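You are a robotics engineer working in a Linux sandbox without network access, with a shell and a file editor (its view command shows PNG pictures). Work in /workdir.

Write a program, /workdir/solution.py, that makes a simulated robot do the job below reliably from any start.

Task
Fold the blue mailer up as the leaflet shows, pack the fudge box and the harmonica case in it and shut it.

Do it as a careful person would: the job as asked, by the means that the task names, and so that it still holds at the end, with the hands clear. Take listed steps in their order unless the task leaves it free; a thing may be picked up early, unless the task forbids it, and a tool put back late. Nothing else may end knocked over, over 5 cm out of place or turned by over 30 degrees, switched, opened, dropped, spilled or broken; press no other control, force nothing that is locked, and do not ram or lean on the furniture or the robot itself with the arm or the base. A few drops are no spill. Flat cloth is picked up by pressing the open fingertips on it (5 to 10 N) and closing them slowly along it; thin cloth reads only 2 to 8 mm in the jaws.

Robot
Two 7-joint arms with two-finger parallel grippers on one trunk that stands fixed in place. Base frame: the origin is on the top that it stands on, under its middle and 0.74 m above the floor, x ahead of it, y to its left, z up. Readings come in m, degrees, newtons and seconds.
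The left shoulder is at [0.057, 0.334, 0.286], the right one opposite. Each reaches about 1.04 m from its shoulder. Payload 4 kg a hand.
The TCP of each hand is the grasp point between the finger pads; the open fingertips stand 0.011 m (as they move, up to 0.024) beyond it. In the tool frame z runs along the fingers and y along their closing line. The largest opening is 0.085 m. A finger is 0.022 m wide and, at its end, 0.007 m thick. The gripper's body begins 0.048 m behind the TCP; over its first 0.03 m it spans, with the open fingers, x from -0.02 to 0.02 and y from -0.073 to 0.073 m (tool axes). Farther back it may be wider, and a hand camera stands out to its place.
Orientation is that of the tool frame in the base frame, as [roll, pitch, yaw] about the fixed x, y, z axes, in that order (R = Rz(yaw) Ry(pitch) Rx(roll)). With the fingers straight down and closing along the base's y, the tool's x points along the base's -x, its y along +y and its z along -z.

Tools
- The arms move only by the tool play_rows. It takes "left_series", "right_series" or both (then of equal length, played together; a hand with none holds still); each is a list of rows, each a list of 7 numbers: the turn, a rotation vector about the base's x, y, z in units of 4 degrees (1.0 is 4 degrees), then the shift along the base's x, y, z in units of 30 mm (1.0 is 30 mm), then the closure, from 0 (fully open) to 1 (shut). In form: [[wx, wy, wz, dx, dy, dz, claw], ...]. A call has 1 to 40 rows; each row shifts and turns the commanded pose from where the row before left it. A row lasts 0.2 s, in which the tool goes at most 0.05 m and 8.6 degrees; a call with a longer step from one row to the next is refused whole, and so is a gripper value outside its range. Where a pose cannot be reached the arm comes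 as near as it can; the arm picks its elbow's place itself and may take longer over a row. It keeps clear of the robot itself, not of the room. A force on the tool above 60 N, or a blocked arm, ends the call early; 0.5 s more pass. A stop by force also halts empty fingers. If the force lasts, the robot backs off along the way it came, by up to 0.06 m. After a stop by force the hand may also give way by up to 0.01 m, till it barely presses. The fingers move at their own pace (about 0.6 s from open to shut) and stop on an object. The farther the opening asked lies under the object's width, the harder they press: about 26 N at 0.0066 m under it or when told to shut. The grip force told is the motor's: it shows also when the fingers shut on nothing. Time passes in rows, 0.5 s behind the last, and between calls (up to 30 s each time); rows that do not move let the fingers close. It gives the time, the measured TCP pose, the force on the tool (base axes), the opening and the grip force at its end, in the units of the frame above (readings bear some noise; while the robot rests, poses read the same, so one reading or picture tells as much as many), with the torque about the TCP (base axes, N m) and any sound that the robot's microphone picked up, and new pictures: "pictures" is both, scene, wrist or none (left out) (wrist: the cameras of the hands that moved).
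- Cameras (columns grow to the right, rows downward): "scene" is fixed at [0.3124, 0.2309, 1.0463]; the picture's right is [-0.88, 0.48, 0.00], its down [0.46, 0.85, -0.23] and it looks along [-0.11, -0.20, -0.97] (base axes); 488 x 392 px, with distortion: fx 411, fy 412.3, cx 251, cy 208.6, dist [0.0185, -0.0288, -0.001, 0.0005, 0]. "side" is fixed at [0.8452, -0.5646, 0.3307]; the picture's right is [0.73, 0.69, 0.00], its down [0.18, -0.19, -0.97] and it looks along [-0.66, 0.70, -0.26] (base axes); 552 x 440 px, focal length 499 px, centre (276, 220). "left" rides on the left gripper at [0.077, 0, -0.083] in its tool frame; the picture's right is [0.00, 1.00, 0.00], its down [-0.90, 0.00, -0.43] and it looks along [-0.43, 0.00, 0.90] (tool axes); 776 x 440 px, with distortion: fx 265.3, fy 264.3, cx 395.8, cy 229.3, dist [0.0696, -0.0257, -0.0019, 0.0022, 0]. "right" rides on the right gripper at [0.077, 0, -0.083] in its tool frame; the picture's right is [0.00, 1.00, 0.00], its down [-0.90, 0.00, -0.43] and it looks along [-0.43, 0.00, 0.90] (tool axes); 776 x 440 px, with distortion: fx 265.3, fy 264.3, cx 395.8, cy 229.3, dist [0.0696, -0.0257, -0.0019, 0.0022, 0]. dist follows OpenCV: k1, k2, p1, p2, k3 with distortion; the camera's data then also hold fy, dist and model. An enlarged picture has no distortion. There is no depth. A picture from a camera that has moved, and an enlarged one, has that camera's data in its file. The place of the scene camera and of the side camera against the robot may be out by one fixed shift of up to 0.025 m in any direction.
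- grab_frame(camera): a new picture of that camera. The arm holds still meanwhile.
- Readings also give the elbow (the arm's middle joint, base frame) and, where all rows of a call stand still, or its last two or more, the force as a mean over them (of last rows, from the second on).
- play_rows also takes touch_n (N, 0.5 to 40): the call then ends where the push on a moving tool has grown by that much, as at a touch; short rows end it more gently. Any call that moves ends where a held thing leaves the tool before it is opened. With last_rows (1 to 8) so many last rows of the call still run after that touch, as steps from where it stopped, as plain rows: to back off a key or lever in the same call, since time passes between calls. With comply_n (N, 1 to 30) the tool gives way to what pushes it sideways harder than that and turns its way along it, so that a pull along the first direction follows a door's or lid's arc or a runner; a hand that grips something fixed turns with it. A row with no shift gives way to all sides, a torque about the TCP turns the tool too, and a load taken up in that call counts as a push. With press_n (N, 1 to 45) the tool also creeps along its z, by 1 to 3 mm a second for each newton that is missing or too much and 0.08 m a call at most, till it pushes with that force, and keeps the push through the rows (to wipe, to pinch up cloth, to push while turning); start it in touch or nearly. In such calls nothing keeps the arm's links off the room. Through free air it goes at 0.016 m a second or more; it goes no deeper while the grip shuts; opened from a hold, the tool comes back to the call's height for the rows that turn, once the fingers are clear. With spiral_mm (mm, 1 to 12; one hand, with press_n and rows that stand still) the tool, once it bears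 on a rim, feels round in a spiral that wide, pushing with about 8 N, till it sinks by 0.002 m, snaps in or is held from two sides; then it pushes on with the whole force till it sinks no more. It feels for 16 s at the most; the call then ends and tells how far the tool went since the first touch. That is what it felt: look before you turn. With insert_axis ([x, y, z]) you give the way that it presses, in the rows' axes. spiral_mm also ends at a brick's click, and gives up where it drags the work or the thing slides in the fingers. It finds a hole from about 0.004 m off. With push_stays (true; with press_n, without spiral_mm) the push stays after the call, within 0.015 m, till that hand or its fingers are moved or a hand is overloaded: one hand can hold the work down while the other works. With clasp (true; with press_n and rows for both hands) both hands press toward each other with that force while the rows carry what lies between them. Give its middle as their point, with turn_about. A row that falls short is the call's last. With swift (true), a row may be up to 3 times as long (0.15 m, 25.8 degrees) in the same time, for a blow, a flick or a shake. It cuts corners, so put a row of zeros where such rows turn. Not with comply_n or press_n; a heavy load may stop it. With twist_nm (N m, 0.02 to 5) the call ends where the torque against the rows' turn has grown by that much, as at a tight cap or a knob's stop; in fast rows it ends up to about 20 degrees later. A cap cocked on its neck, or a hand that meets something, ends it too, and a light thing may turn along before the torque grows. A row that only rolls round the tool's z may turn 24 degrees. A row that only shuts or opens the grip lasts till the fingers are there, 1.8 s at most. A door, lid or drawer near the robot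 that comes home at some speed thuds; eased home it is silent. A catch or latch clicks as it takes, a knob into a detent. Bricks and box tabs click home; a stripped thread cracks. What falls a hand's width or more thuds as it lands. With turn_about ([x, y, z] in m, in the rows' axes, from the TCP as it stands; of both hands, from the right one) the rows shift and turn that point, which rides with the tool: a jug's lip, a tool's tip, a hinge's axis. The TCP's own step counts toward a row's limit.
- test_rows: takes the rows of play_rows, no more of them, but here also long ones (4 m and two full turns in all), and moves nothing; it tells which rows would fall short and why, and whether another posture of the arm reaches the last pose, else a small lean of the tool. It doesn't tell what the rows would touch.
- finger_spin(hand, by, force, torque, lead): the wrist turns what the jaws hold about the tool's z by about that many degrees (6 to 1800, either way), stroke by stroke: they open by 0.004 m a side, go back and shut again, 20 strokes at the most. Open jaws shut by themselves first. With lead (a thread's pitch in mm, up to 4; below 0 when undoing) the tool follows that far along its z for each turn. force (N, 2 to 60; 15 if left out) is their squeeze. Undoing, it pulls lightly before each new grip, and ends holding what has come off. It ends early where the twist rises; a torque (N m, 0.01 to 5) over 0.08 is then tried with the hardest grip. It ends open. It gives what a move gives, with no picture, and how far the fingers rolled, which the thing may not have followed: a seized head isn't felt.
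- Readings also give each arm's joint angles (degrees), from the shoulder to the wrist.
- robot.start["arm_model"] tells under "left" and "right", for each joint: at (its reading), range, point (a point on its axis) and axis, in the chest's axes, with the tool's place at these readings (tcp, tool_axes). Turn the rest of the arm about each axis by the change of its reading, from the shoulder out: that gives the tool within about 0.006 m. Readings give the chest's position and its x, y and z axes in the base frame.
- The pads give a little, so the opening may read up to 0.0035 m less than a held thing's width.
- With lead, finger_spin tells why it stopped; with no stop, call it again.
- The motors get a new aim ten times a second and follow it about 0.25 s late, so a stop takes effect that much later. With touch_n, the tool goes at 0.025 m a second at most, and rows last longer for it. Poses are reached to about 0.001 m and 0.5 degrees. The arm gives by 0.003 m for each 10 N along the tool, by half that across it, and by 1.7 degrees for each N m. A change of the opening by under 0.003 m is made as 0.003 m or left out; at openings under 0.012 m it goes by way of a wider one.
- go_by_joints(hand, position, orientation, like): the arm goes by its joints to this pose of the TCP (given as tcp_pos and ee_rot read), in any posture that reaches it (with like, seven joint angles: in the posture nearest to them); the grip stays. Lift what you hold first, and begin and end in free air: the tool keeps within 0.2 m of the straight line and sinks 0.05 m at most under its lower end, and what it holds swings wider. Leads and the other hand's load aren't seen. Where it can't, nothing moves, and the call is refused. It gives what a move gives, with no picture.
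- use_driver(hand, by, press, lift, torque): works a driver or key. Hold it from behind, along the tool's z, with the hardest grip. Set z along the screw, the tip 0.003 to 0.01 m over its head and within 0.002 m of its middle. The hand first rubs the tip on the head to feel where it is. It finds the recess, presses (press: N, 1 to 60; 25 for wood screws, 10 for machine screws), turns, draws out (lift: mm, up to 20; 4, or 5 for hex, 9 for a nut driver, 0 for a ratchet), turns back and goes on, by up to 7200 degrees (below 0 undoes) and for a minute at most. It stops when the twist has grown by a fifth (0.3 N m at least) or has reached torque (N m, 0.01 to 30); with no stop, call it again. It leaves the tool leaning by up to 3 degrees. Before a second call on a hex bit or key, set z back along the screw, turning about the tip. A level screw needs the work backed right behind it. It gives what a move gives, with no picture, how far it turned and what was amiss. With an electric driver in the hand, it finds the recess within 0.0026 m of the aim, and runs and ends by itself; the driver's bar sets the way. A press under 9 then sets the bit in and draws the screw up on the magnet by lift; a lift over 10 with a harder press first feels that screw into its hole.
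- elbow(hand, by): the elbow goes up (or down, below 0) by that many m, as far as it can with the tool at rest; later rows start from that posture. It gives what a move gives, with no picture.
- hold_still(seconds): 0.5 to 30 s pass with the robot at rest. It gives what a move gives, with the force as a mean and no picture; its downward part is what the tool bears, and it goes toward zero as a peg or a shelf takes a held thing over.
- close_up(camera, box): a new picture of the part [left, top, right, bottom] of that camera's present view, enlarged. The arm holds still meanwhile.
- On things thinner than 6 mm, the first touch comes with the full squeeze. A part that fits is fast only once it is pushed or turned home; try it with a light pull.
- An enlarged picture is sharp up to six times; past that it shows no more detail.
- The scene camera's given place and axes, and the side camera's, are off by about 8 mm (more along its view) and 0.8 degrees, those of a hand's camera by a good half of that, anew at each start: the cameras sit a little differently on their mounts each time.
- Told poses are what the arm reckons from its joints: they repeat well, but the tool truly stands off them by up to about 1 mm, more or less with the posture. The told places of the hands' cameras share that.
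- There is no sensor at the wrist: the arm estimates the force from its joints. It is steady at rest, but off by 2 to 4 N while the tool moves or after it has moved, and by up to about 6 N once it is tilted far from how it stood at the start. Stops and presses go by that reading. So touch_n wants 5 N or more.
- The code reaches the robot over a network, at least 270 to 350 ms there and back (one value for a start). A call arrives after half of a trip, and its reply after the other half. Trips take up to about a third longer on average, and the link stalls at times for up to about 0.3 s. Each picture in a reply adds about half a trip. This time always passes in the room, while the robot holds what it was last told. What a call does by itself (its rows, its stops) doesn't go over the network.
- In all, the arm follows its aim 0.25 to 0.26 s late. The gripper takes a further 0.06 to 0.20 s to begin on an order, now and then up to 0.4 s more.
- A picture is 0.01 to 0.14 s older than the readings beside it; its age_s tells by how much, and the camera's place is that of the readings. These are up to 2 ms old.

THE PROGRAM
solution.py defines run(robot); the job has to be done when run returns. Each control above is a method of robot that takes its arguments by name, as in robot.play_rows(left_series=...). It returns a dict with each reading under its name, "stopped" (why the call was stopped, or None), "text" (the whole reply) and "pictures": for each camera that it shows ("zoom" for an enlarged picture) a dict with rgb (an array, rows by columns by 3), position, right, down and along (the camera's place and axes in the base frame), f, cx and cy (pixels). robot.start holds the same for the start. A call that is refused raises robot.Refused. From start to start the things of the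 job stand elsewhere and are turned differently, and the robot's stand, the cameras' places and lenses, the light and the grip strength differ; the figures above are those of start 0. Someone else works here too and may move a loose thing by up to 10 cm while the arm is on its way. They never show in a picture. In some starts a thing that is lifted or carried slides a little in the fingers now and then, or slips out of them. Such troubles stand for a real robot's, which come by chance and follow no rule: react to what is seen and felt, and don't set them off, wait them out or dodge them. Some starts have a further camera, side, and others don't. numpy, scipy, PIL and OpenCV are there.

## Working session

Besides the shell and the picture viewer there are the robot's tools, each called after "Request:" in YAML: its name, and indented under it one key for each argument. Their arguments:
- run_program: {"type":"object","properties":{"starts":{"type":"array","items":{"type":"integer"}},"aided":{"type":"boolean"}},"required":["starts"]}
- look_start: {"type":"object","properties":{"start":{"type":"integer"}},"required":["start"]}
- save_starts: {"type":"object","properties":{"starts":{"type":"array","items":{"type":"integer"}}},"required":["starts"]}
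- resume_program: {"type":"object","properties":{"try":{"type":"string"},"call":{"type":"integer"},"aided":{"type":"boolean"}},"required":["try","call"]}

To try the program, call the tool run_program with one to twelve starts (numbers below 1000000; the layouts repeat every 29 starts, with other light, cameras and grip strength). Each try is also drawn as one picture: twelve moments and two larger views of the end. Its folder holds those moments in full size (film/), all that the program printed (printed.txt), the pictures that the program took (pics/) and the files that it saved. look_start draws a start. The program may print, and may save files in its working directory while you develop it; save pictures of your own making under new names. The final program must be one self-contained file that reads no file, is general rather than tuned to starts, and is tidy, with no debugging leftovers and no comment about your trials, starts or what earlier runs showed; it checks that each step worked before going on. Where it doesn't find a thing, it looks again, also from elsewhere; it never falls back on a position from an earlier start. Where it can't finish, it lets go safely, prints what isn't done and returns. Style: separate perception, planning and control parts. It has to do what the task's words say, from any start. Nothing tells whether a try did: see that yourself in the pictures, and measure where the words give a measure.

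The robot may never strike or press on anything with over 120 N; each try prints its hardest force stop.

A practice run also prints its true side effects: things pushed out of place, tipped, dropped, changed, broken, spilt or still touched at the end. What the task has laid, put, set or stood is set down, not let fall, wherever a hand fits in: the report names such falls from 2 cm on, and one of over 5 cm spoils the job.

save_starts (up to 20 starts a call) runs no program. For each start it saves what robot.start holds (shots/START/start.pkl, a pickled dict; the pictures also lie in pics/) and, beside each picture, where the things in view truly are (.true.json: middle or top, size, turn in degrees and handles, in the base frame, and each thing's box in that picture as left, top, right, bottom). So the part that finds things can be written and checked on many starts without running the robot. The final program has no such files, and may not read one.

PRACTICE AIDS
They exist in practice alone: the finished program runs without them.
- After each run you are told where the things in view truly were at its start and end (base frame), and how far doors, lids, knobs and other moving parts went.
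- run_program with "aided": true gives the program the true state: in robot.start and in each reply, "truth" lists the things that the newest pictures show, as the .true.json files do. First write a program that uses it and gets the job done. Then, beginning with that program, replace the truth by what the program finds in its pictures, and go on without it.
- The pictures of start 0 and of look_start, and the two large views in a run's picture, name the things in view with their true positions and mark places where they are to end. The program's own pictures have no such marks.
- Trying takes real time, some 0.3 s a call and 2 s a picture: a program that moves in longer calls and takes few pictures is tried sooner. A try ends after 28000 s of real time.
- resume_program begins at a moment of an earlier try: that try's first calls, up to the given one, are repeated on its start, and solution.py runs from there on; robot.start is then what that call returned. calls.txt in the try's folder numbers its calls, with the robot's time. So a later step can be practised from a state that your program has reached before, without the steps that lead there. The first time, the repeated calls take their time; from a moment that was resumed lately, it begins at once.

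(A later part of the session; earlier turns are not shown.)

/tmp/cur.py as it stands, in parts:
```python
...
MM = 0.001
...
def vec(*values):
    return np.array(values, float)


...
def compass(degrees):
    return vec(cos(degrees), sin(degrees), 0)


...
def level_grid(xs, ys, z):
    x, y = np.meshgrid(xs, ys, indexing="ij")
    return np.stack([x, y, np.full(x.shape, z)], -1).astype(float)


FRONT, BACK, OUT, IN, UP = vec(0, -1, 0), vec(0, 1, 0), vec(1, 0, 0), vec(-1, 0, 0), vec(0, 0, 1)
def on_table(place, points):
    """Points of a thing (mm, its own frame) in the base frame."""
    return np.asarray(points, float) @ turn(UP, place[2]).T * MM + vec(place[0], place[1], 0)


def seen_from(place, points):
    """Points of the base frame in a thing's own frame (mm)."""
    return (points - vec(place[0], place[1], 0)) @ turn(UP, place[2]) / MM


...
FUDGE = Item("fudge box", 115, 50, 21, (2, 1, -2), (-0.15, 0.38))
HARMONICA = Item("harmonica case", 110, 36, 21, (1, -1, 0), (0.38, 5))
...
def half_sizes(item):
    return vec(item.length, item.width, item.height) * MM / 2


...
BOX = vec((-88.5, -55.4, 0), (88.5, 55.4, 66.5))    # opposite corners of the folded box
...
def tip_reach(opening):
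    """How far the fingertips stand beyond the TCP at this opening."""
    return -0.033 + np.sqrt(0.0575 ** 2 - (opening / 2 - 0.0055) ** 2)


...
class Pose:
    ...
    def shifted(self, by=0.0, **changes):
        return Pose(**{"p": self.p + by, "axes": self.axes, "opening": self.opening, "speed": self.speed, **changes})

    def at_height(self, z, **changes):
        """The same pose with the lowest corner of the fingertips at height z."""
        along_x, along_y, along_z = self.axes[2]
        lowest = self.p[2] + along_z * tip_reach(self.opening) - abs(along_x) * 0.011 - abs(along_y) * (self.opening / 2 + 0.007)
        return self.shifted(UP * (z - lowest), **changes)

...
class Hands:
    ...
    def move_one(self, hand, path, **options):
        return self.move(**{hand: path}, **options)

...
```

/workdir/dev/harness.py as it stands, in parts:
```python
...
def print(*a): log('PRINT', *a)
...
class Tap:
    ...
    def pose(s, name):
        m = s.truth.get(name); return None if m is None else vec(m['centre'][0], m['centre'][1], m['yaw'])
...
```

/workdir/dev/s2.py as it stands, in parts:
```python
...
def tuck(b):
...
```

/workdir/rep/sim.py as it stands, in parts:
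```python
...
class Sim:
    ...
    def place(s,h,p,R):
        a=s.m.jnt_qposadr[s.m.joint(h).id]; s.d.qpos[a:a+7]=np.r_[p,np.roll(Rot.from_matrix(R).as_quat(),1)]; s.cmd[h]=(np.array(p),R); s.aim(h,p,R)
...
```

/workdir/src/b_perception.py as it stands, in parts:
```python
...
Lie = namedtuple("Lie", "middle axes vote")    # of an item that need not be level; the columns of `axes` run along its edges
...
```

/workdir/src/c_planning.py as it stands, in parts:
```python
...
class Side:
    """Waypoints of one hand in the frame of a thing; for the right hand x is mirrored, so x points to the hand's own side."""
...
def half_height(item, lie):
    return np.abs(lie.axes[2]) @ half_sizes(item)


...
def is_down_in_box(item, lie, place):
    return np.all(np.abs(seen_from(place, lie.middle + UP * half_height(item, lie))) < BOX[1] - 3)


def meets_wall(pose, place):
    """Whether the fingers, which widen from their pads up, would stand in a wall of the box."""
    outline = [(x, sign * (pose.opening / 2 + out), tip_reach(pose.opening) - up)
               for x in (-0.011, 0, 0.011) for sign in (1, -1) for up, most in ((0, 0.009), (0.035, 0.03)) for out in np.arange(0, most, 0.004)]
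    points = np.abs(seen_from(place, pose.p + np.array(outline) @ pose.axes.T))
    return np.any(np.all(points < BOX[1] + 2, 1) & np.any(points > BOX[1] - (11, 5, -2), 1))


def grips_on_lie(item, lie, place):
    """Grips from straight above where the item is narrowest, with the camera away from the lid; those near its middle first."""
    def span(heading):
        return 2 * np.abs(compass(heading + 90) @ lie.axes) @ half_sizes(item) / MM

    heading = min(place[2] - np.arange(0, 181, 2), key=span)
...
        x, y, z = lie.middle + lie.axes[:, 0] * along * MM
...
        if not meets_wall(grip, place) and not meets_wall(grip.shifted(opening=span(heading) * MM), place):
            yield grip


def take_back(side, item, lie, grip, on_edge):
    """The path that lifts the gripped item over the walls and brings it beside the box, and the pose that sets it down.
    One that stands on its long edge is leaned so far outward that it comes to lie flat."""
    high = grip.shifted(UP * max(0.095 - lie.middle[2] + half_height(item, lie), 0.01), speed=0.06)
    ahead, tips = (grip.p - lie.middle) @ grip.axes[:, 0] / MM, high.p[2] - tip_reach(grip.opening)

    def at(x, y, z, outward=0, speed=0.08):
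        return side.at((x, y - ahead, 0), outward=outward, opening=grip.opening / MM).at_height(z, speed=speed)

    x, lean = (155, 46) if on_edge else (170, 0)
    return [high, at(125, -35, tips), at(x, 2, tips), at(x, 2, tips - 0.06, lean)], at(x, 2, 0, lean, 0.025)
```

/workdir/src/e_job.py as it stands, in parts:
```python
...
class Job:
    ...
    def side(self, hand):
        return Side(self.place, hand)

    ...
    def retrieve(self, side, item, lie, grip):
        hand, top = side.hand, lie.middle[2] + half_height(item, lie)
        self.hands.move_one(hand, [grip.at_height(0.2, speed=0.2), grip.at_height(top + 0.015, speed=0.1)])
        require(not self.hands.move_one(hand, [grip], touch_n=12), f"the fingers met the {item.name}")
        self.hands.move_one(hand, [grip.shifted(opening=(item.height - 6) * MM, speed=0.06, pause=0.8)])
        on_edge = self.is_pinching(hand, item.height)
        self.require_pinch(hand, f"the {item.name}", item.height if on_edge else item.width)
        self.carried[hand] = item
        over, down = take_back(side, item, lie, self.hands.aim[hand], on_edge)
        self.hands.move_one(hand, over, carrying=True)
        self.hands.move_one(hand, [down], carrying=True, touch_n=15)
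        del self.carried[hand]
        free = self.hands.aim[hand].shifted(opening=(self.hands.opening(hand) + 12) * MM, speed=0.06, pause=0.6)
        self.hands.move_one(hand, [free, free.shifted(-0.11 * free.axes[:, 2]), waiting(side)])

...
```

```bash
cd /workdir; python3 - <<'E'
p='src/c_planning.py'; s=open(p).read()
s=s[:s.index("def meets_wall(")]+'''def meets_wall(pose, place):
    """Whether the fingers, which widen from their pads up, would stand in a wall of the box."""
    outline = [(x, sign * (pose.opening / 2 + out), tip_reach(pose.opening) - up)
               for x in (-0.011, 0, 0.011) for sign in (1, -1) for up, most in ((0, 0.009), (0.035, 0.03)) for out in np.arange(0, most, 0.004)]
    points = np.abs(seen_from(place, pose.p + np.array(outline) @ pose.axes.T))
    return np.any(np.all(points < BOX[1] + 2, 1) & np.any(points > BOX[1] - (11, 5, -2), 1))


def toward_lid(pose, place):
    """How far back an upright hand reaches between the lid's wings, and how far back over them."""
    x, y, _ = seen_from(place, pose.p + level_grid((-0.025, 0.025), np.linspace(-0.073, 0.073, 9), 0).reshape(-1, 3) @ pose.axes.T).T
    return y[np.abs(x) < 68].max(initial=0), y[np.abs(np.abs(x) - 84) < 16].max(initial=0)


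def before_tuck(pose, place):
    """The pose, taken forward till the hand can go up and down past the overhanging tuck."""
    return pose.shifted(compass(place[2] - 90) * max(toward_lid(pose, place)[0] - 40, 0) * MM)


def grips_on_lie(item, lie, place):
    """Grips from straight above where the item is narrowest, with the camera away from the lid; those near its middle first."""
    def span(heading):
        return 2 * np.abs(compass(heading + 90) @ lie.axes) @ half_sizes(item) / MM

    heading = min(place[2] - np.arange(0, 181, 2), key=span)
    for along, rise, gap in itertools.product((0, 15, -15, 30, -30, 42, -42), (0, 7), (20, 10)):
        x, y, z = lie.middle + lie.axes[:, 0] * along * MM
        grip = Side(vec(x, y, heading)).at((0, 0, max(z / MM + rise, 10)), OUT, opening=min(span(heading) + gap, 85), speed=25)
        walled = meets_wall(grip, place) or meets_wall(grip.shifted(opening=span(heading) * MM), place)
        if not walled and np.all(np.less(toward_lid(grip, place), (76, 25))):
            yield grip


def down_to_lie(item, lie, grip, place):
    over = max(lie.middle[2] + half_height(item, lie) + 0.012, 0.078)
    return [before_tuck(grip, place).at_height(0.2, speed=0.2), before_tuck(grip, place).at_height(over, speed=0.1),
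            grip.at_height(over, speed=0.06)]


def take_back(side, item, lie, grip, on_edge):
    """The path that lifts the gripped item over the walls and brings it beside the box, and the pose that sets it down.
    One that stands on its long edge is leaned so far outward that it comes to lie flat."""
    level = grip.shifted(UP * max(0.074 - lie.middle[2] + half_height(item, lie), 0), speed=0.06)
    high = before_tuck(level, side.place).shifted(UP * 0.022)
    ahead, tips = (grip.p - lie.middle) @ grip.axes[:, 0] / MM, high.p[2] - tip_reach(grip.opening)

    def at(x, y, z, outward=0, speed=0.08):
        return side.at((x, y - ahead, 0), outward=outward, opening=grip.opening / MM).at_height(z, speed=speed)

    x, lean = (155, 46) if on_edge else (170, 0)
    return [level, high, at(125, -35, tips), at(x, 2, tips), at(x, 2, tips - 0.06, lean)], at(x, 2, 0, lean, 0.025)
'''
open(p,'w').write(s)
p='src/e_job.py'; s=open(p).read()
s=s.replace('''        hand, top = side.hand, lie.middle[2] + half_height(item, lie)
        self.hands.move_one(hand, [grip.at_height(0.2, speed=0.2), grip.at_height(top + 0.015, speed=0.1)])
''','''        hand = side.hand
        self.hands.move_one(hand, down_to_lie(item, lie, grip, self.place))
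''')
open(p,'w').write(s)
E
cat > dev/b5.py <<'E'
import sys,time; sys.path.insert(0,'/workdir/dev')
from off import *
box=vec(.27,.01,90)
def mk(p,yaw,pitch,roll): return Lie(on_table(box,p),Rotation.from_euler('xyz',(roll,pitch,yaw+90),degrees=True).as_matrix(),1)
for item,a in [(FUDGE,((-56,-23,77),-31,0,0)),(FUDGE,((-86,-23,77),-46,0,0)),(HARMONICA,((79,-23,77),44,0,0)),(HARMONICA,((21,0,42),23,0,90)),(FUDGE,((-23,-1,28),-32,0,90)),(FUDGE,((-127,-57,25),-74,0,90)),(FUDGE,((28,-20,45),5,-36,0)),(FUDGE,((28,-10,45),25,-36,0)),(FUDGE,((0,-20,13.5),0,0,0)),(HARMONICA,((0,-15,34.5),0,0,0)),(HARMONICA,((0,0,34.5),0,0,0)),(FUDGE,((110,0,25),90,0,60)),(FUDGE,((130,-10,45),20,36,0))]:
    lie=mk(*a); g=next(grips_on_lie(item,lie,box),None)
    print(item.name[0],a,'down' if is_down_in_box(item,lie,box) else '',g and (seen_from(box,g.p+g.axes[:,2]*tip_reach(g.opening)).round(0),round(g.opening*1000),np.round(toward_lid(g,box))))
E
python3 dev/b5.py
```

```text
f ((-56, -23, 77), -31, 0, 0)  (array([-56., -23.,  77.]), 72, array([53.,  5.]))
f ((-86, -23, 77), -46, 0, 0)  (array([-86., -23.,  77.]), 70, array([46., 20.]))
h ((79, -23, 77), 44, 0, 0)  (array([ 79., -23.,  77.]), 56, array([47., 21.]))
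h ((21, 0, 42), 23, 0, 90) down (array([ 7., -6., 42.]), 43, array([71.,  0.]))
f ((-23, -1, 28), -32, 0, 90) down (array([-23.,  -1.,  28.]), 41, array([74.,  0.]))
f ((-127, -57, 25), -74, 0, 90)  (array([-119.,  -86.,   25.]), 41, array([0., 0.]))
f ((28, -20, 45), 5, -36, 0)  None
f ((28, -10, 45), 25, -36, 0)  (array([ 28., -10.,  45.]), 62, array([67.,  0.]))
f ((0, -20, 13.5), 0, 0, 0) down None
h ((0, -15, 34.5), 0, 0, 0) down (array([ -0., -15.,  42.]), 46, array([58.,  0.]))
h ((0, 0, 34.5), 0, 0, 0) down (array([ 0.,  0., 34.]), 56, array([73.,  0.]))
f ((110, 0, 25), 90, 0, 60)  None
f ((130, -10, 45), 20, 36, 0)  (array([153.,  -2.,  27.]), 70, array([0., 0.]))
```

```bash
cd /workdir && wc -l src/*.py && cat dev/slip.sh && cat build.sh && cat exp.sh && ls runs | tail -5
```

```text
  203 src/a_head.py
  338 src/b_perception.py
  616 src/c_planning.py
   92 src/d_control.py
  482 src/e_job.py
 1731 total
#!/bin/bash
# slip.sh "rows-dict" first last
cd /workdir; ./exp.sh dev/x_slip.py "dict(tries=${4:-6},live=1,moves=1,edge=0.37,box=(0.274,0.0064,89.5),items=dict(f=(0.273,-0.164,0),h=(0.227,0.327,114)),mounts={'left': [-0.00267, 0.00039, 0.00488, 0.00265, 0.00301, -0.00438, 0.96993], 'right': [-0.00043, 0.00347, -0.00404, 0.00493, 0.00367, 8e-05, 0.76729]},rows=$1,first=$2,last=$3)"
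#!/bin/bash
# build.sh "P-dict" [RUNFOLDER STEP]: builds solution.py with the harness; prints the call to resume from
cd /workdir; cat src/[a-e]*.py > solution.py
echo "P = ${1:-dict()}" >> solution.py
if [ -n "$2" ]; then python3 - $2 $3 <<'G'
import sys
from numpy import *
import numpy as np
S={}
for l in open(f'runs/{sys.argv[1]}/states.txt'): S.update(eval(l))
k=int(sys.argv[2]); open('solution.py','a').write(f"P['from'] = {k}\nSTATE = {S[k]!r}\n")
L=[l.split() for l in open(f'runs/{sys.argv[1]}/calls.txt')]
print('n',S[k]['n'],'t',S[k]['t'],[l for l in L if abs(float(l[1])-S[k]['t'])<1.5])
G
fi
cat dev/harness.py >> solution.py
python3 -m py_compile solution.py && date
#!/bin/bash
# exp.sh FILE: builds solution.py with the harness and FILE's run()
cd /workdir; ./build.sh "${2:-dict()}" $3 $4; cat $1 >> solution.py; python3 -m py_compile solution.py
086_start412
087_start412
088_start456
089_start420
090_start420
```

```bash
cd /workdir && cat src/e_job.py
```

```text
# ================================================================================================ the job
class Job:
    """The steps in the leaflet's order. Each one checks its result and raises Trouble if that is not there."""

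    def __init__(self, robot):
        self.robot = robot
        self.hands = Hands(robot)
        self.eyes = Eyes(robot, self.hands)
        self.place = self.edge = None       # of the mailer; x of the table's front edge
        self.items = {}                     # where each item was last seen
        self.holds = {}                     # for each hand that holds the mailer: its plan and the path to let go
        self.carried = {}                   # the item that a hand has taken
        self.astray = {}                    # for an item last seen on its way into the box: the hand that took it

    def steps(self):
        return [("laying the blank ready", self.lay_ready), ("lifting the front wall", self.open_front),
                ("creasing the back wall", self.crease_back), ("standing the back wall up", self.stand_back),
                ("standing the front wall up", self.stand_front),
                *((f"turning in the {hand} ears", lambda hand=hand: self.turn_ears(hand)) for hand in HANDS),
                *((f"rolling in the {hand} side wall", lambda hand=hand: self.fold_side(hand)) for hand in HANDS),
                *((f"turning in the {hand} lid wing", lambda hand=hand: self.turn_wing(hand)) for hand in HANDS),
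                ("creasing the tuck", self.bend_tuck),
                ("packing the fudge box", lambda: self.pack(FUDGE, 24)),
                ("packing the harmonica case", lambda: self.pack(HARMONICA, 37)),
                ("shutting the lid", self.shut), ("pushing the box back from the table's edge", self.secure)]

    def run(self):
        steps = self.steps()
        for number, (name, step) in enumerate(steps):
            if not self.attempt(name, step):
                print("Not done: " + ", ".join(name for name, _ in steps[number:]) + ".")
                return

    def attempt(self, name, step, tries=4):
        for number in range(tries):
            try:
                if number and self.place is not None:
                    self.locate_anew()
                step()
                return True
            except (Trouble, self.robot.Refused) as trouble:
                print(f"Trouble in {name}: {trouble}")
                self.withdraw()
        return False

    # ---- hands
    def side(self, hand):
        return Side(self.place, hand)

    def hold(self, hand, plan):
        """This hand holds the mailer as `plan` says; then the other one lets go."""
        if hand not in self.holds or self.holds[hand][0] is not plan:
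            self.let_go(hand)
            take, leave, thickness = plan(self.side(hand))
            self.hands.move_one(hand, take)
            if thickness:
                self.require_pinch(hand, "the wall", thickness)
            self.holds[hand] = plan, leave
        self.let_go(OTHER[hand])

    def let_go(self, hand):
        if hand in self.holds:
            self.hands.move_one(hand, self.holds.pop(hand)[1])

    def is_pinching(self, hand, thickness):
        return -1.2 - thickness / 15 < self.hands.opening(hand) - thickness < 4.5

    def require_pinch(self, hand, what, thickness=CARD):
        require(self.is_pinching(hand, thickness), f"{what} is not between the fingers")

    def withdraw(self):
        """Sets down what is carried, opens both hands and takes them up and away."""
        self.holds.clear()
        for hand in self.hands.crossed_first():
            try:
                item = self.carried.pop(hand, None)
                if item and (self.is_pinching(hand, item.width) or self.is_pinching(hand, item.height)):
                    self.hands.move_one(hand, [self.hands.aim[hand].at_height(0.002, speed=0.05)], touch_n=10)
                here = self.hands.measured(hand)
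                wide = min(item.width * MM + 0.008 if item else here.opening + 0.025, MAX_OPENING)
                self.hands.move_one(hand, [here.shifted(opening=wide, pause=0.6)])
                self.hands.escape(hand, ways_out(self.hands.aim[hand]), survey_pose(hand))
            except (Trouble, self.robot.Refused) as trouble:
                print(f"Trouble in withdrawing the {hand} hand: {trouble}")

    # ---- looking
    def look(self, hand, pose):
        self.hands.move_one(hand, [pose])
        return self.eyes.view(hand)

    def look_with_both(self, pose_of):
        self.hands.move(*([pose_of(hand)] for hand in HANDS))
        return [self.eyes.view(hand) for hand in HANDS]

    def settle(self, place, share, least=0.45):
        require(share > least, "the mailer is not where it was")
        self.place = place

    def locate(self, sights, reach=0.024, least=0.45):
        rough = search_near(sights, self.place, reach)
        place, share = fit_place(sights, rough, 0.006)
        self.settle(place, share if is_near(place, rough, 0.02, 8) else 0, least)

    def locate_by_flap(self, hand):
        view = self.look(hand, over_flap(self.side(hand)))
        self.locate([(view, flat_edges(FLAP_OUTLINE, [SIGN[hand]]))])
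        return view

    def locate_box(self):
        views = self.look_with_both(lambda hand: waiting(self.side(hand)))
        self.locate([(view, box_edges(view, self.place)) for view in views], 0.04)
        return views

    def ready_box(self):
        """Lets go of the folded box and finds it. If it has left the work place, slides it back by a side wall."""
        for hand in HANDS:
            self.let_go(hand)
        self.locate_box()
        if not is_near(self.place, work_place(self.edge), 0.025, 8):
            self.slide(hand_beside(self.place), work_place(self.edge))

    def slide(self, hand, goal):
        self.hold(hand, hold_side_wall)
        self.hands.move_one(hand, slide_box(hand, self.place, goal))
        self.place = goal
        self.holds[hand] = None, hold_side_wall(self.side(hand)).leave
        self.let_go(hand)
        self.locate_box()

    def make_room(self, hand):
        """Slides the box away from what lies too close to it on this hand's side."""
        self.slide(OTHER[hand], work_place(self.edge) - vec(0, SIGN[hand] * 0.06, 0))

    def locate_anew(self):
        """Searches widely for the mailer, however far it is folded."""
        views = self.look_with_both(survey_pose)
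        self.locate([(view, edges) for view in views for edges in (flat_edges(FLAP_OUTLINE), box_edges(view, self.place))], 0.12, 0.2)

    def require_bare(self, view, points, what):
        require(view.blue_share(points) < 0.3, f"{what} has not stayed up")

    def find_blank(self, views, calibrate=False):
        sights = [(view, flat_edges(HALF_BLANK)) for view in views]
        rough, _ = fit_place(sights, search_blank(views), 0.02)
        self.settle(*fit_place(sights, rough, 0.016, calibrate))

    def looks_at_table(self):
        """Pictures from one place after another."""
        for number in (0, 3, 1):
            views = self.look_with_both(lambda hand: survey_pose(hand, number))
            self.hands.move(*([survey_pose(hand)] for hand in HANDS))
            yield views
        yield [self.eyes.view("scene")]

    def find_item(self, item, views=(), best=UNSEEN):
        """Looks on till the item is plain to see on the table; failing that, takes the best sight of it."""
        table = ((self.edge - 0.05) / 2, 0), ((self.edge + 0.05) / 2, 0.56)
        taken = [place for other, place in self.items.items() if other != item]
        for views in itertools.chain([views], self.looks_at_table()):
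            for sight in (match_item(view, item, *table) for view in views):
                if not any(is_near(sight.place, place, 0.03, 180) for place in taken):
                    best = plainer(best, sight)
            if best.contrast > PLAIN:
                break
        require(best.contrast > FAINT, f"the {item.name} is not to be seen")
        self.items[item] = best.place

    # ---- making ready
    def survey(self):
        """Finds the flat blank. Seeing it in several ways also tells how each camera sits on its hand."""
        views = [view for number in (2, 0, 1) for view in self.look_with_both(lambda hand: survey_pose(hand, number))]
        self.find_blank(views, calibrate=True)
        return views[2:]

    def take_stock(self):
        for hand in self.hands.crossed_first():
            self.hands.go_by_joints(hand, survey_pose(hand))
        views = self.survey()
        self.edge = table_edge(views[2:])
        self.items.clear()
        for item in (HARMONICA, FUDGE):
            self.find_item(item, views)

    def lay_ready(self):
        """Takes the items out of the way and slides the blank to where both hands can work on it."""
        self.take_stock()
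        for _ in range(20):
            room, ready = Room(self.place, self.edge), is_ready(self.place, self.edge)
            hindering = [item for item in ITEMS if room.gap(item, self.items[item]) < 0.008 or ready and not self.is_handy(item)]
            if hindering:
                self.park(hindering[0], room)
            elif ready:
                self.survey()
                self.hold_blank()
                return
            else:
                self.slide_blank()
            self.find_blank(self.look_with_both(survey_pose))
        raise Trouble("the blank does not come to its place")

    def hold_blank(self):
        self.hands.move(*([before_flap(self.side(hand))] for hand in HANDS))
        self.hold("right", hold_base)
        self.locate([(self.eyes.view("left"), flat_edges(HALF_BLANK))])

    def slide_blank(self):
        paths = drag(self.place, self.edge)
        self.hands.move(**{hand: paths[hand][0][:1] if hand in paths else [aside(hand)] for hand in HANDS})
        self.hands.move(**{hand: down[1:] for hand, (down, _) in paths.items()})
        self.hands.move(**{hand: on + [survey_pose(hand)] for hand, (_, on) in paths.items()})

    def ways(self, item, goal, stands, obstacles=STAND):
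        others = [item_balls(other, place) for other, place in self.items.items() if other != item]
        return ways_to_shift(stands, item, self.items[item], goal, self.edge, np.vstack([obstacles, *others]))

    def ways_to_stage(self, item, box):
        hand = hand_beside(self.items[item])
        stands = {hand: {hand: waiting(Side(box, hand)), OTHER[hand]: aside(OTHER[hand])}}
        return self.ways(item, staging_place(Side(box, hand)), stands, np.vstack([STAND, box_balls(box)]))

    def is_handy(self, item):
        """Whether the item can be fetched with ease from where it lies once the box stands."""
        way = next(self.ways_to_stage(item, work_place(self.edge)), None)
        return way is not None and way.lean <= 30 and not way.skew

    def park(self, item, room):
        hand = hand_beside(self.items[item])
        goals = [place for place in parking_places(hand, self.edge) if room.gap(item, place) > 0.015]
        require(goals, f"there is no room for the {item.name}")
        stands = {each: {each: survey_pose(each), OTHER[each]: aside(OTHER[each])} for each in (hand, OTHER[hand])}
        self.shift(item, lambda: (way for goal in goals for way in self.ways(item, goal, stands)))

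    # ---- the items
    def sight_item(self, hand, item, place, lean):
        """A close look from over the item and, if that leaves doubt, looks from elsewhere. Returns its place, with the heading kept."""
        stand, sight = dict(self.hands.aim), UNSEEN
        for back in (110, 190):
            view = self.look(hand, item_grip(item, place, lean, jaw_gap(), back=back))
            sight = plainer(sight, match_item(view, item, place[:2], (0.11, 0.11)))
            if sight.contrast > PLAIN:
                self.items[item] = sight.place
                break
        else:
            self.hands.move_one(hand, [over_item(item, place, lean), stand[hand]])
            self.find_item(item, best=sight)
            self.take_stand(hand, stand)
        return aligned(self.items[item], place)

    def grip_item(self, hand, item, place, lean=0, skew=0):
        del self.items[item]
        self.hands.move_one(hand, [over_item(item, place, lean), item_grip(item, place, lean, jaw_gap(skew), back=28)])
        met = self.hands.move_one(hand, [item_grip(item, place, lean, jaw_gap(skew), speed=25)], touch_n=12)
        require(not met, f"the fingers met the {item.name}")
        self.hands.move_one(hand, [item_grip(item, place, lean, speed=60, pause=0.6)])
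        self.require_pinch(hand, f"the {item.name}", item.width)
        self.carried[hand] = item

    def shift(self, item, ways):
        """Sets the item down at another place on the table, in the first of the `ways` that the arm can go."""
        for _ in range(3):
            way = next((way for way in ways() if self.try_way(way)), None)
            require(way is not None, f"the {item.name} cannot be reached")
            place = squared(self.sight_item(way.hand, item, way.place, way.lean), way.lean, way.skew)
            if is_near(place, way.place, 0.008, 5):
                break
            self.take_stand(way.hand, way.stand)
        require(is_near(place, way.place, 0.03, 20), f"the {item.name} has been moved")
        hand, lean, goal = way.hand, way.lean, way.goal
        self.grip_item(hand, item, place, lean, way.skew)
        self.hands.move_one(hand, carry(item, place, goal, lean, self.edge), carrying=True)
        self.hands.move_one(hand, [item_grip(item, goal, lean, speed=25)], carrying=True, touch_n=10)
        here = self.hands.aim[hand]
        self.hands.move_one(hand, [here.shifted(opening=(item.width + jaw_gap()) * MM, speed=0.06, pause=0.4), over_item(item, goal, lean)])
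        self.items[self.carried.pop(hand)] = goal
        self.hands.move_one(hand, [way.stand[hand]])

    def take_stand(self, hand, stand):
        """Both hands go to their poses, this one last."""
        for each in (OTHER[hand], hand):
            if np.linalg.norm(self.hands.aim[each].p - stand[each].p) > 0.005:
                self.hands.move_one(each, [stand[each]])

    def try_way(self, way):
        self.take_stand(way.hand, way.stand)
        return self.hands.can_play(way.hand, way.path)

    def stage(self, item):
        """Brings the item beside the box. Returns the hand on that side."""
        if item not in self.items:
            self.find_item(item)
        hand = hand_beside(self.items[item])
        goal = staging_place(self.side(hand))
        if not is_near(aligned(self.items[item], goal), goal, 0.015, 15):
            if next(self.ways_to_stage(item, self.place), None) is None:
                self.make_room(hand)
            self.shift(item, lambda: self.ways_to_stage(item, self.place))
        return hand

    def pack(self, item, depth):
        """Lays the item in the box, with the fingertips `depth` mm over the table."""
        if item in self.astray and self.track_down(self.astray[item], item):
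            return
        self.astray.pop(item, None)
        self.ready_box()
        hand = self.stage(item)
        side = self.side(hand)
        place = self.sight_item(hand, item, staging_place(side), 0)
        require(is_near(place, staging_place(side), 0.025, 25), f"the {item.name} has been moved")
        self.grip_item(hand, item, place)
        self.astray[item] = hand
        over, down, away = into_box(side, item, place, depth)
        self.hands.move_one(hand, over + down, carrying=True)
        self.hands.move_one(hand, away)
        del self.carried[hand]
        packed = any(share_inside(self.look(hand, pose), item, self.place) > 0.15 for pose in over_box(side))
        require(packed, f"the {item.name} is not in the box")
        self.hands.move_one(hand, [waiting(side)])

    def track_down(self, hand, item):
        """Finds an item that got away and sees to it that it lies flat on the table again.
        Returns True instead if it lies down in the box, where the fingers do not fit beside it."""
        for _ in range(3):
            views = self.locate_box() + [self.look(hand, pose) for pose in over_box(self.side(hand))]
            self.hands.move_one(hand, [waiting(self.side(hand))])
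            lie = find_lie(views, item, self.place, self.edge)
            if lie.vote < 0.25 or is_flat_on_table(item, lie):
                return False
            grip = next(grips_on_lie(item, lie, self.place), None)
            if grip:
                self.retrieve(self.side(hand), item, lie, grip)
            elif is_down_in_box(item, lie, self.place):
                return True
            else:
                self.make_room(hand)
        raise Trouble(f"the {item.name} does not come to lie flat")

    def retrieve(self, side, item, lie, grip):
        hand = side.hand
        self.hands.move_one(hand, down_to_lie(item, lie, grip, self.place))
        require(not self.hands.move_one(hand, [grip], touch_n=12), f"the fingers met the {item.name}")
        self.hands.move_one(hand, [grip.shifted(opening=(item.height - 6) * MM, speed=0.06, pause=0.8)])
        on_edge = self.is_pinching(hand, item.height)
        self.require_pinch(hand, f"the {item.name}", item.height if on_edge else item.width)
        self.carried[hand] = item
        over, down = take_back(side, item, lie, self.hands.aim[hand], on_edge)
        self.hands.move_one(hand, over, carrying=True)
        self.hands.move_one(hand, [down], carrying=True, touch_n=15)
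        del self.carried[hand]
        free = self.hands.aim[hand].shifted(opening=(self.hands.opening(hand) + 12) * MM, speed=0.06, pause=0.6)
        self.hands.move_one(hand, [free, free.shifted(-0.11 * free.axes[:, 2]), waiting(side)])

    # ---- folding
    def open_front(self):
        if not self.holds:
            self.hold_blank()
        side = self.side("left")
        self.hands.move(left=lift_front(side) + bend_front(side, 130, 0.8))
        self.require_bare(self.look("left", before_flap(side)), side.patch((30, 80), (-114, -102)), "the front wall")

    def crease_back(self):
        self.hold("right", hold_base)
        self.hands.move(left=pinch_front(self.side("left")))
        self.require_pinch("left", "the front wall")
        del self.holds["right"]
        self.hands.move(right=[self.hands.aim["right"].shifted(0.03 * UP)])
        self.place = swinging_place(self.edge)
        side = self.side("left")
        take, leave, _ = hold_back_wall(self.side("right"))
        self.hands.move(left=[front_grip(side, lean=8, speed=60)], right=take[:1])
        self.hands.move(right=take[1:])
        self.hands.move(left=swing_base(side))
        self.require_pinch("left", "the front wall")
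        self.hands.move(right=leave)
        self.place = work_place(self.edge)
        side = self.side("left")
        self.hands.move(left=free_lid(side, drawn_out(self.edge)))
        self.hold("right", hold_flap)
        self.hands.move(left=leave_front(side))
        self.require_bare(self.locate_by_flap("left"), side.patch((112, 128), (170, 192)), "the lid")

    def stand_back(self):
        self.hold("right", hold_flap)
        side = self.side("left")
        self.hands.move(left=bend_back(side))
        self.require_bare(self.locate_by_flap("left"), side.patch((88, 110), (92, 98)), "the back wall")

    def stand_front(self):
        self.hold("right", hold_between_ears)
        side = self.side("left")
        self.hands.move(left=[side.at((120, -140, 150), forward=20)] + bend_front(side, 149, 4.4))
        self.require_bare(self.locate_by_flap("left"), side.patch((88, 110), (-101, -95)), "the front wall")

    def turn_ears(self, hand):
        self.hold(OTHER[hand], hold_between_ears if hand == "left" else hold_flap_root)
        self.locate_by_flap(hand)
        side = self.side(hand)
        self.hands.move_one(hand, [waiting(side)] + bend_front_ear(side) + bend_back_ear(side))
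        view = self.locate_by_flap(hand)
        for name, ys in (("front", (-74, -64)), ("back", (64, 74))):
            self.require_bare(view, side.patch((98, 114), ys), f"the {name} ear")

    def brace(self):
        """The right hand sets the front and back wall upright by their ears and keeps them so."""
        if not self.holds:
            self.locate_by_flap("left")
            self.hold("left", hold_flap_root)
            self.locate_by_flap("right")
        self.hold("right", hold_ears)
        view, side = self.locate_by_flap("left"), self.side("left")
        self.require_bare(view, side.patch((112, 124), (73, 77), 120), "the back wall")
        self.require_bare(view, side.patch((45, 75), (-65, -62), 60), "the front wall")

    def fold_side(self, hand):
        if hand == "left":
            self.brace()
        else:
            if "left" not in self.holds:
                self.locate_by_flap("right")
                self.hold("left", hold_side_wall)
            self.let_go("right")
            self.locate_by_flap("right")
        side = self.side(hand)
        to_pinch, upright = raise_side_wall(side)
        self.hands.move_one(hand, to_pinch)
        self.require_pinch(hand, "the inner wall")
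        self.hands.move_one(hand, upright + roll_side_wall(side))
        self.seat(side)

    def seat(self, side):
        """Squeezes the rolled wall, bears down on it and lets it spring open under that load, till both tabs click into their slots."""
        hand, clicks = side.hand, self.hands.sounds.count("click")
        for push in (34, 34, 38, 42, 46, 46):
            self.hands.move_one(hand, [astride(side, 14, 14, 30), astride(side, 14, 0, pause=0.8)])
            clicks += self.hands.sounds.count("click")
            z = 14 - np.clip((push - self.hands.force(hand)[2]) / 2.3, 4, 15)
            self.hands.move_one(hand, [astride(side, z, 0, 25, pause=0.4), astride(side, z - 1, 13, pause=0.8)])
            clicks += self.hands.sounds.count("click")
            if clicks >= 2:
                self.hands.move_one(hand, [astride(side, z + 2, 13), astride(side, z + 2, 0, pause=0.8)])
                self.holds[hand] = None, leave_side_wall(side)
                return
        raise Trouble("the tabs have not clicked")

    def turn_wing(self, hand):
        if hand == "left" or not self.holds:
            self.ready_box()
        self.hold(OTHER[hand], hold_side_wall)
        side = self.side(hand)
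        self.hands.move_one(hand, bend_wing(side))
        self.require_bare(self.look(hand, over_flap(side)), side.patch((108, 124), (66, 74), 125), "the wing")
        self.hands.move_one(hand, [waiting(side)])

    def bend_tuck(self):
        if not self.holds:
            self.ready_box()
        self.hold("left", hold_side_wall)
        to_pinch, over = crease_tuck(self.side("right"))
        self.hands.move(right=to_pinch)
        self.require_pinch("right", "the tuck")
        self.hands.move(right=over)

    def shut(self):
        self.ready_box()
        self.hold("left", hold_rim)
        self.hands.move(right=close_lid(self.side("right")))
        self.let_go("left")
        self.robot.hold_still(seconds=3)
        require(max(stray_blue(view, self.place) for view in self.locate_box()) < 0.03, "the lid has not stayed shut")

    def secure(self):
        overhang = on_table(self.place, (0, BOX[0, 1], 0))[0] - self.edge
        if overhang > 0:
            self.hands.move(left=[Side(self.place).at((260, -70, 220), forward=10, opening=85)],
                            right=push_back(self.side("right"), overhang + 0.01))
            self.place = self.place - vec(overhang + 0.01, 0, 0)
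            self.locate_box()


def run(robot):
    Job(robot).run()
```

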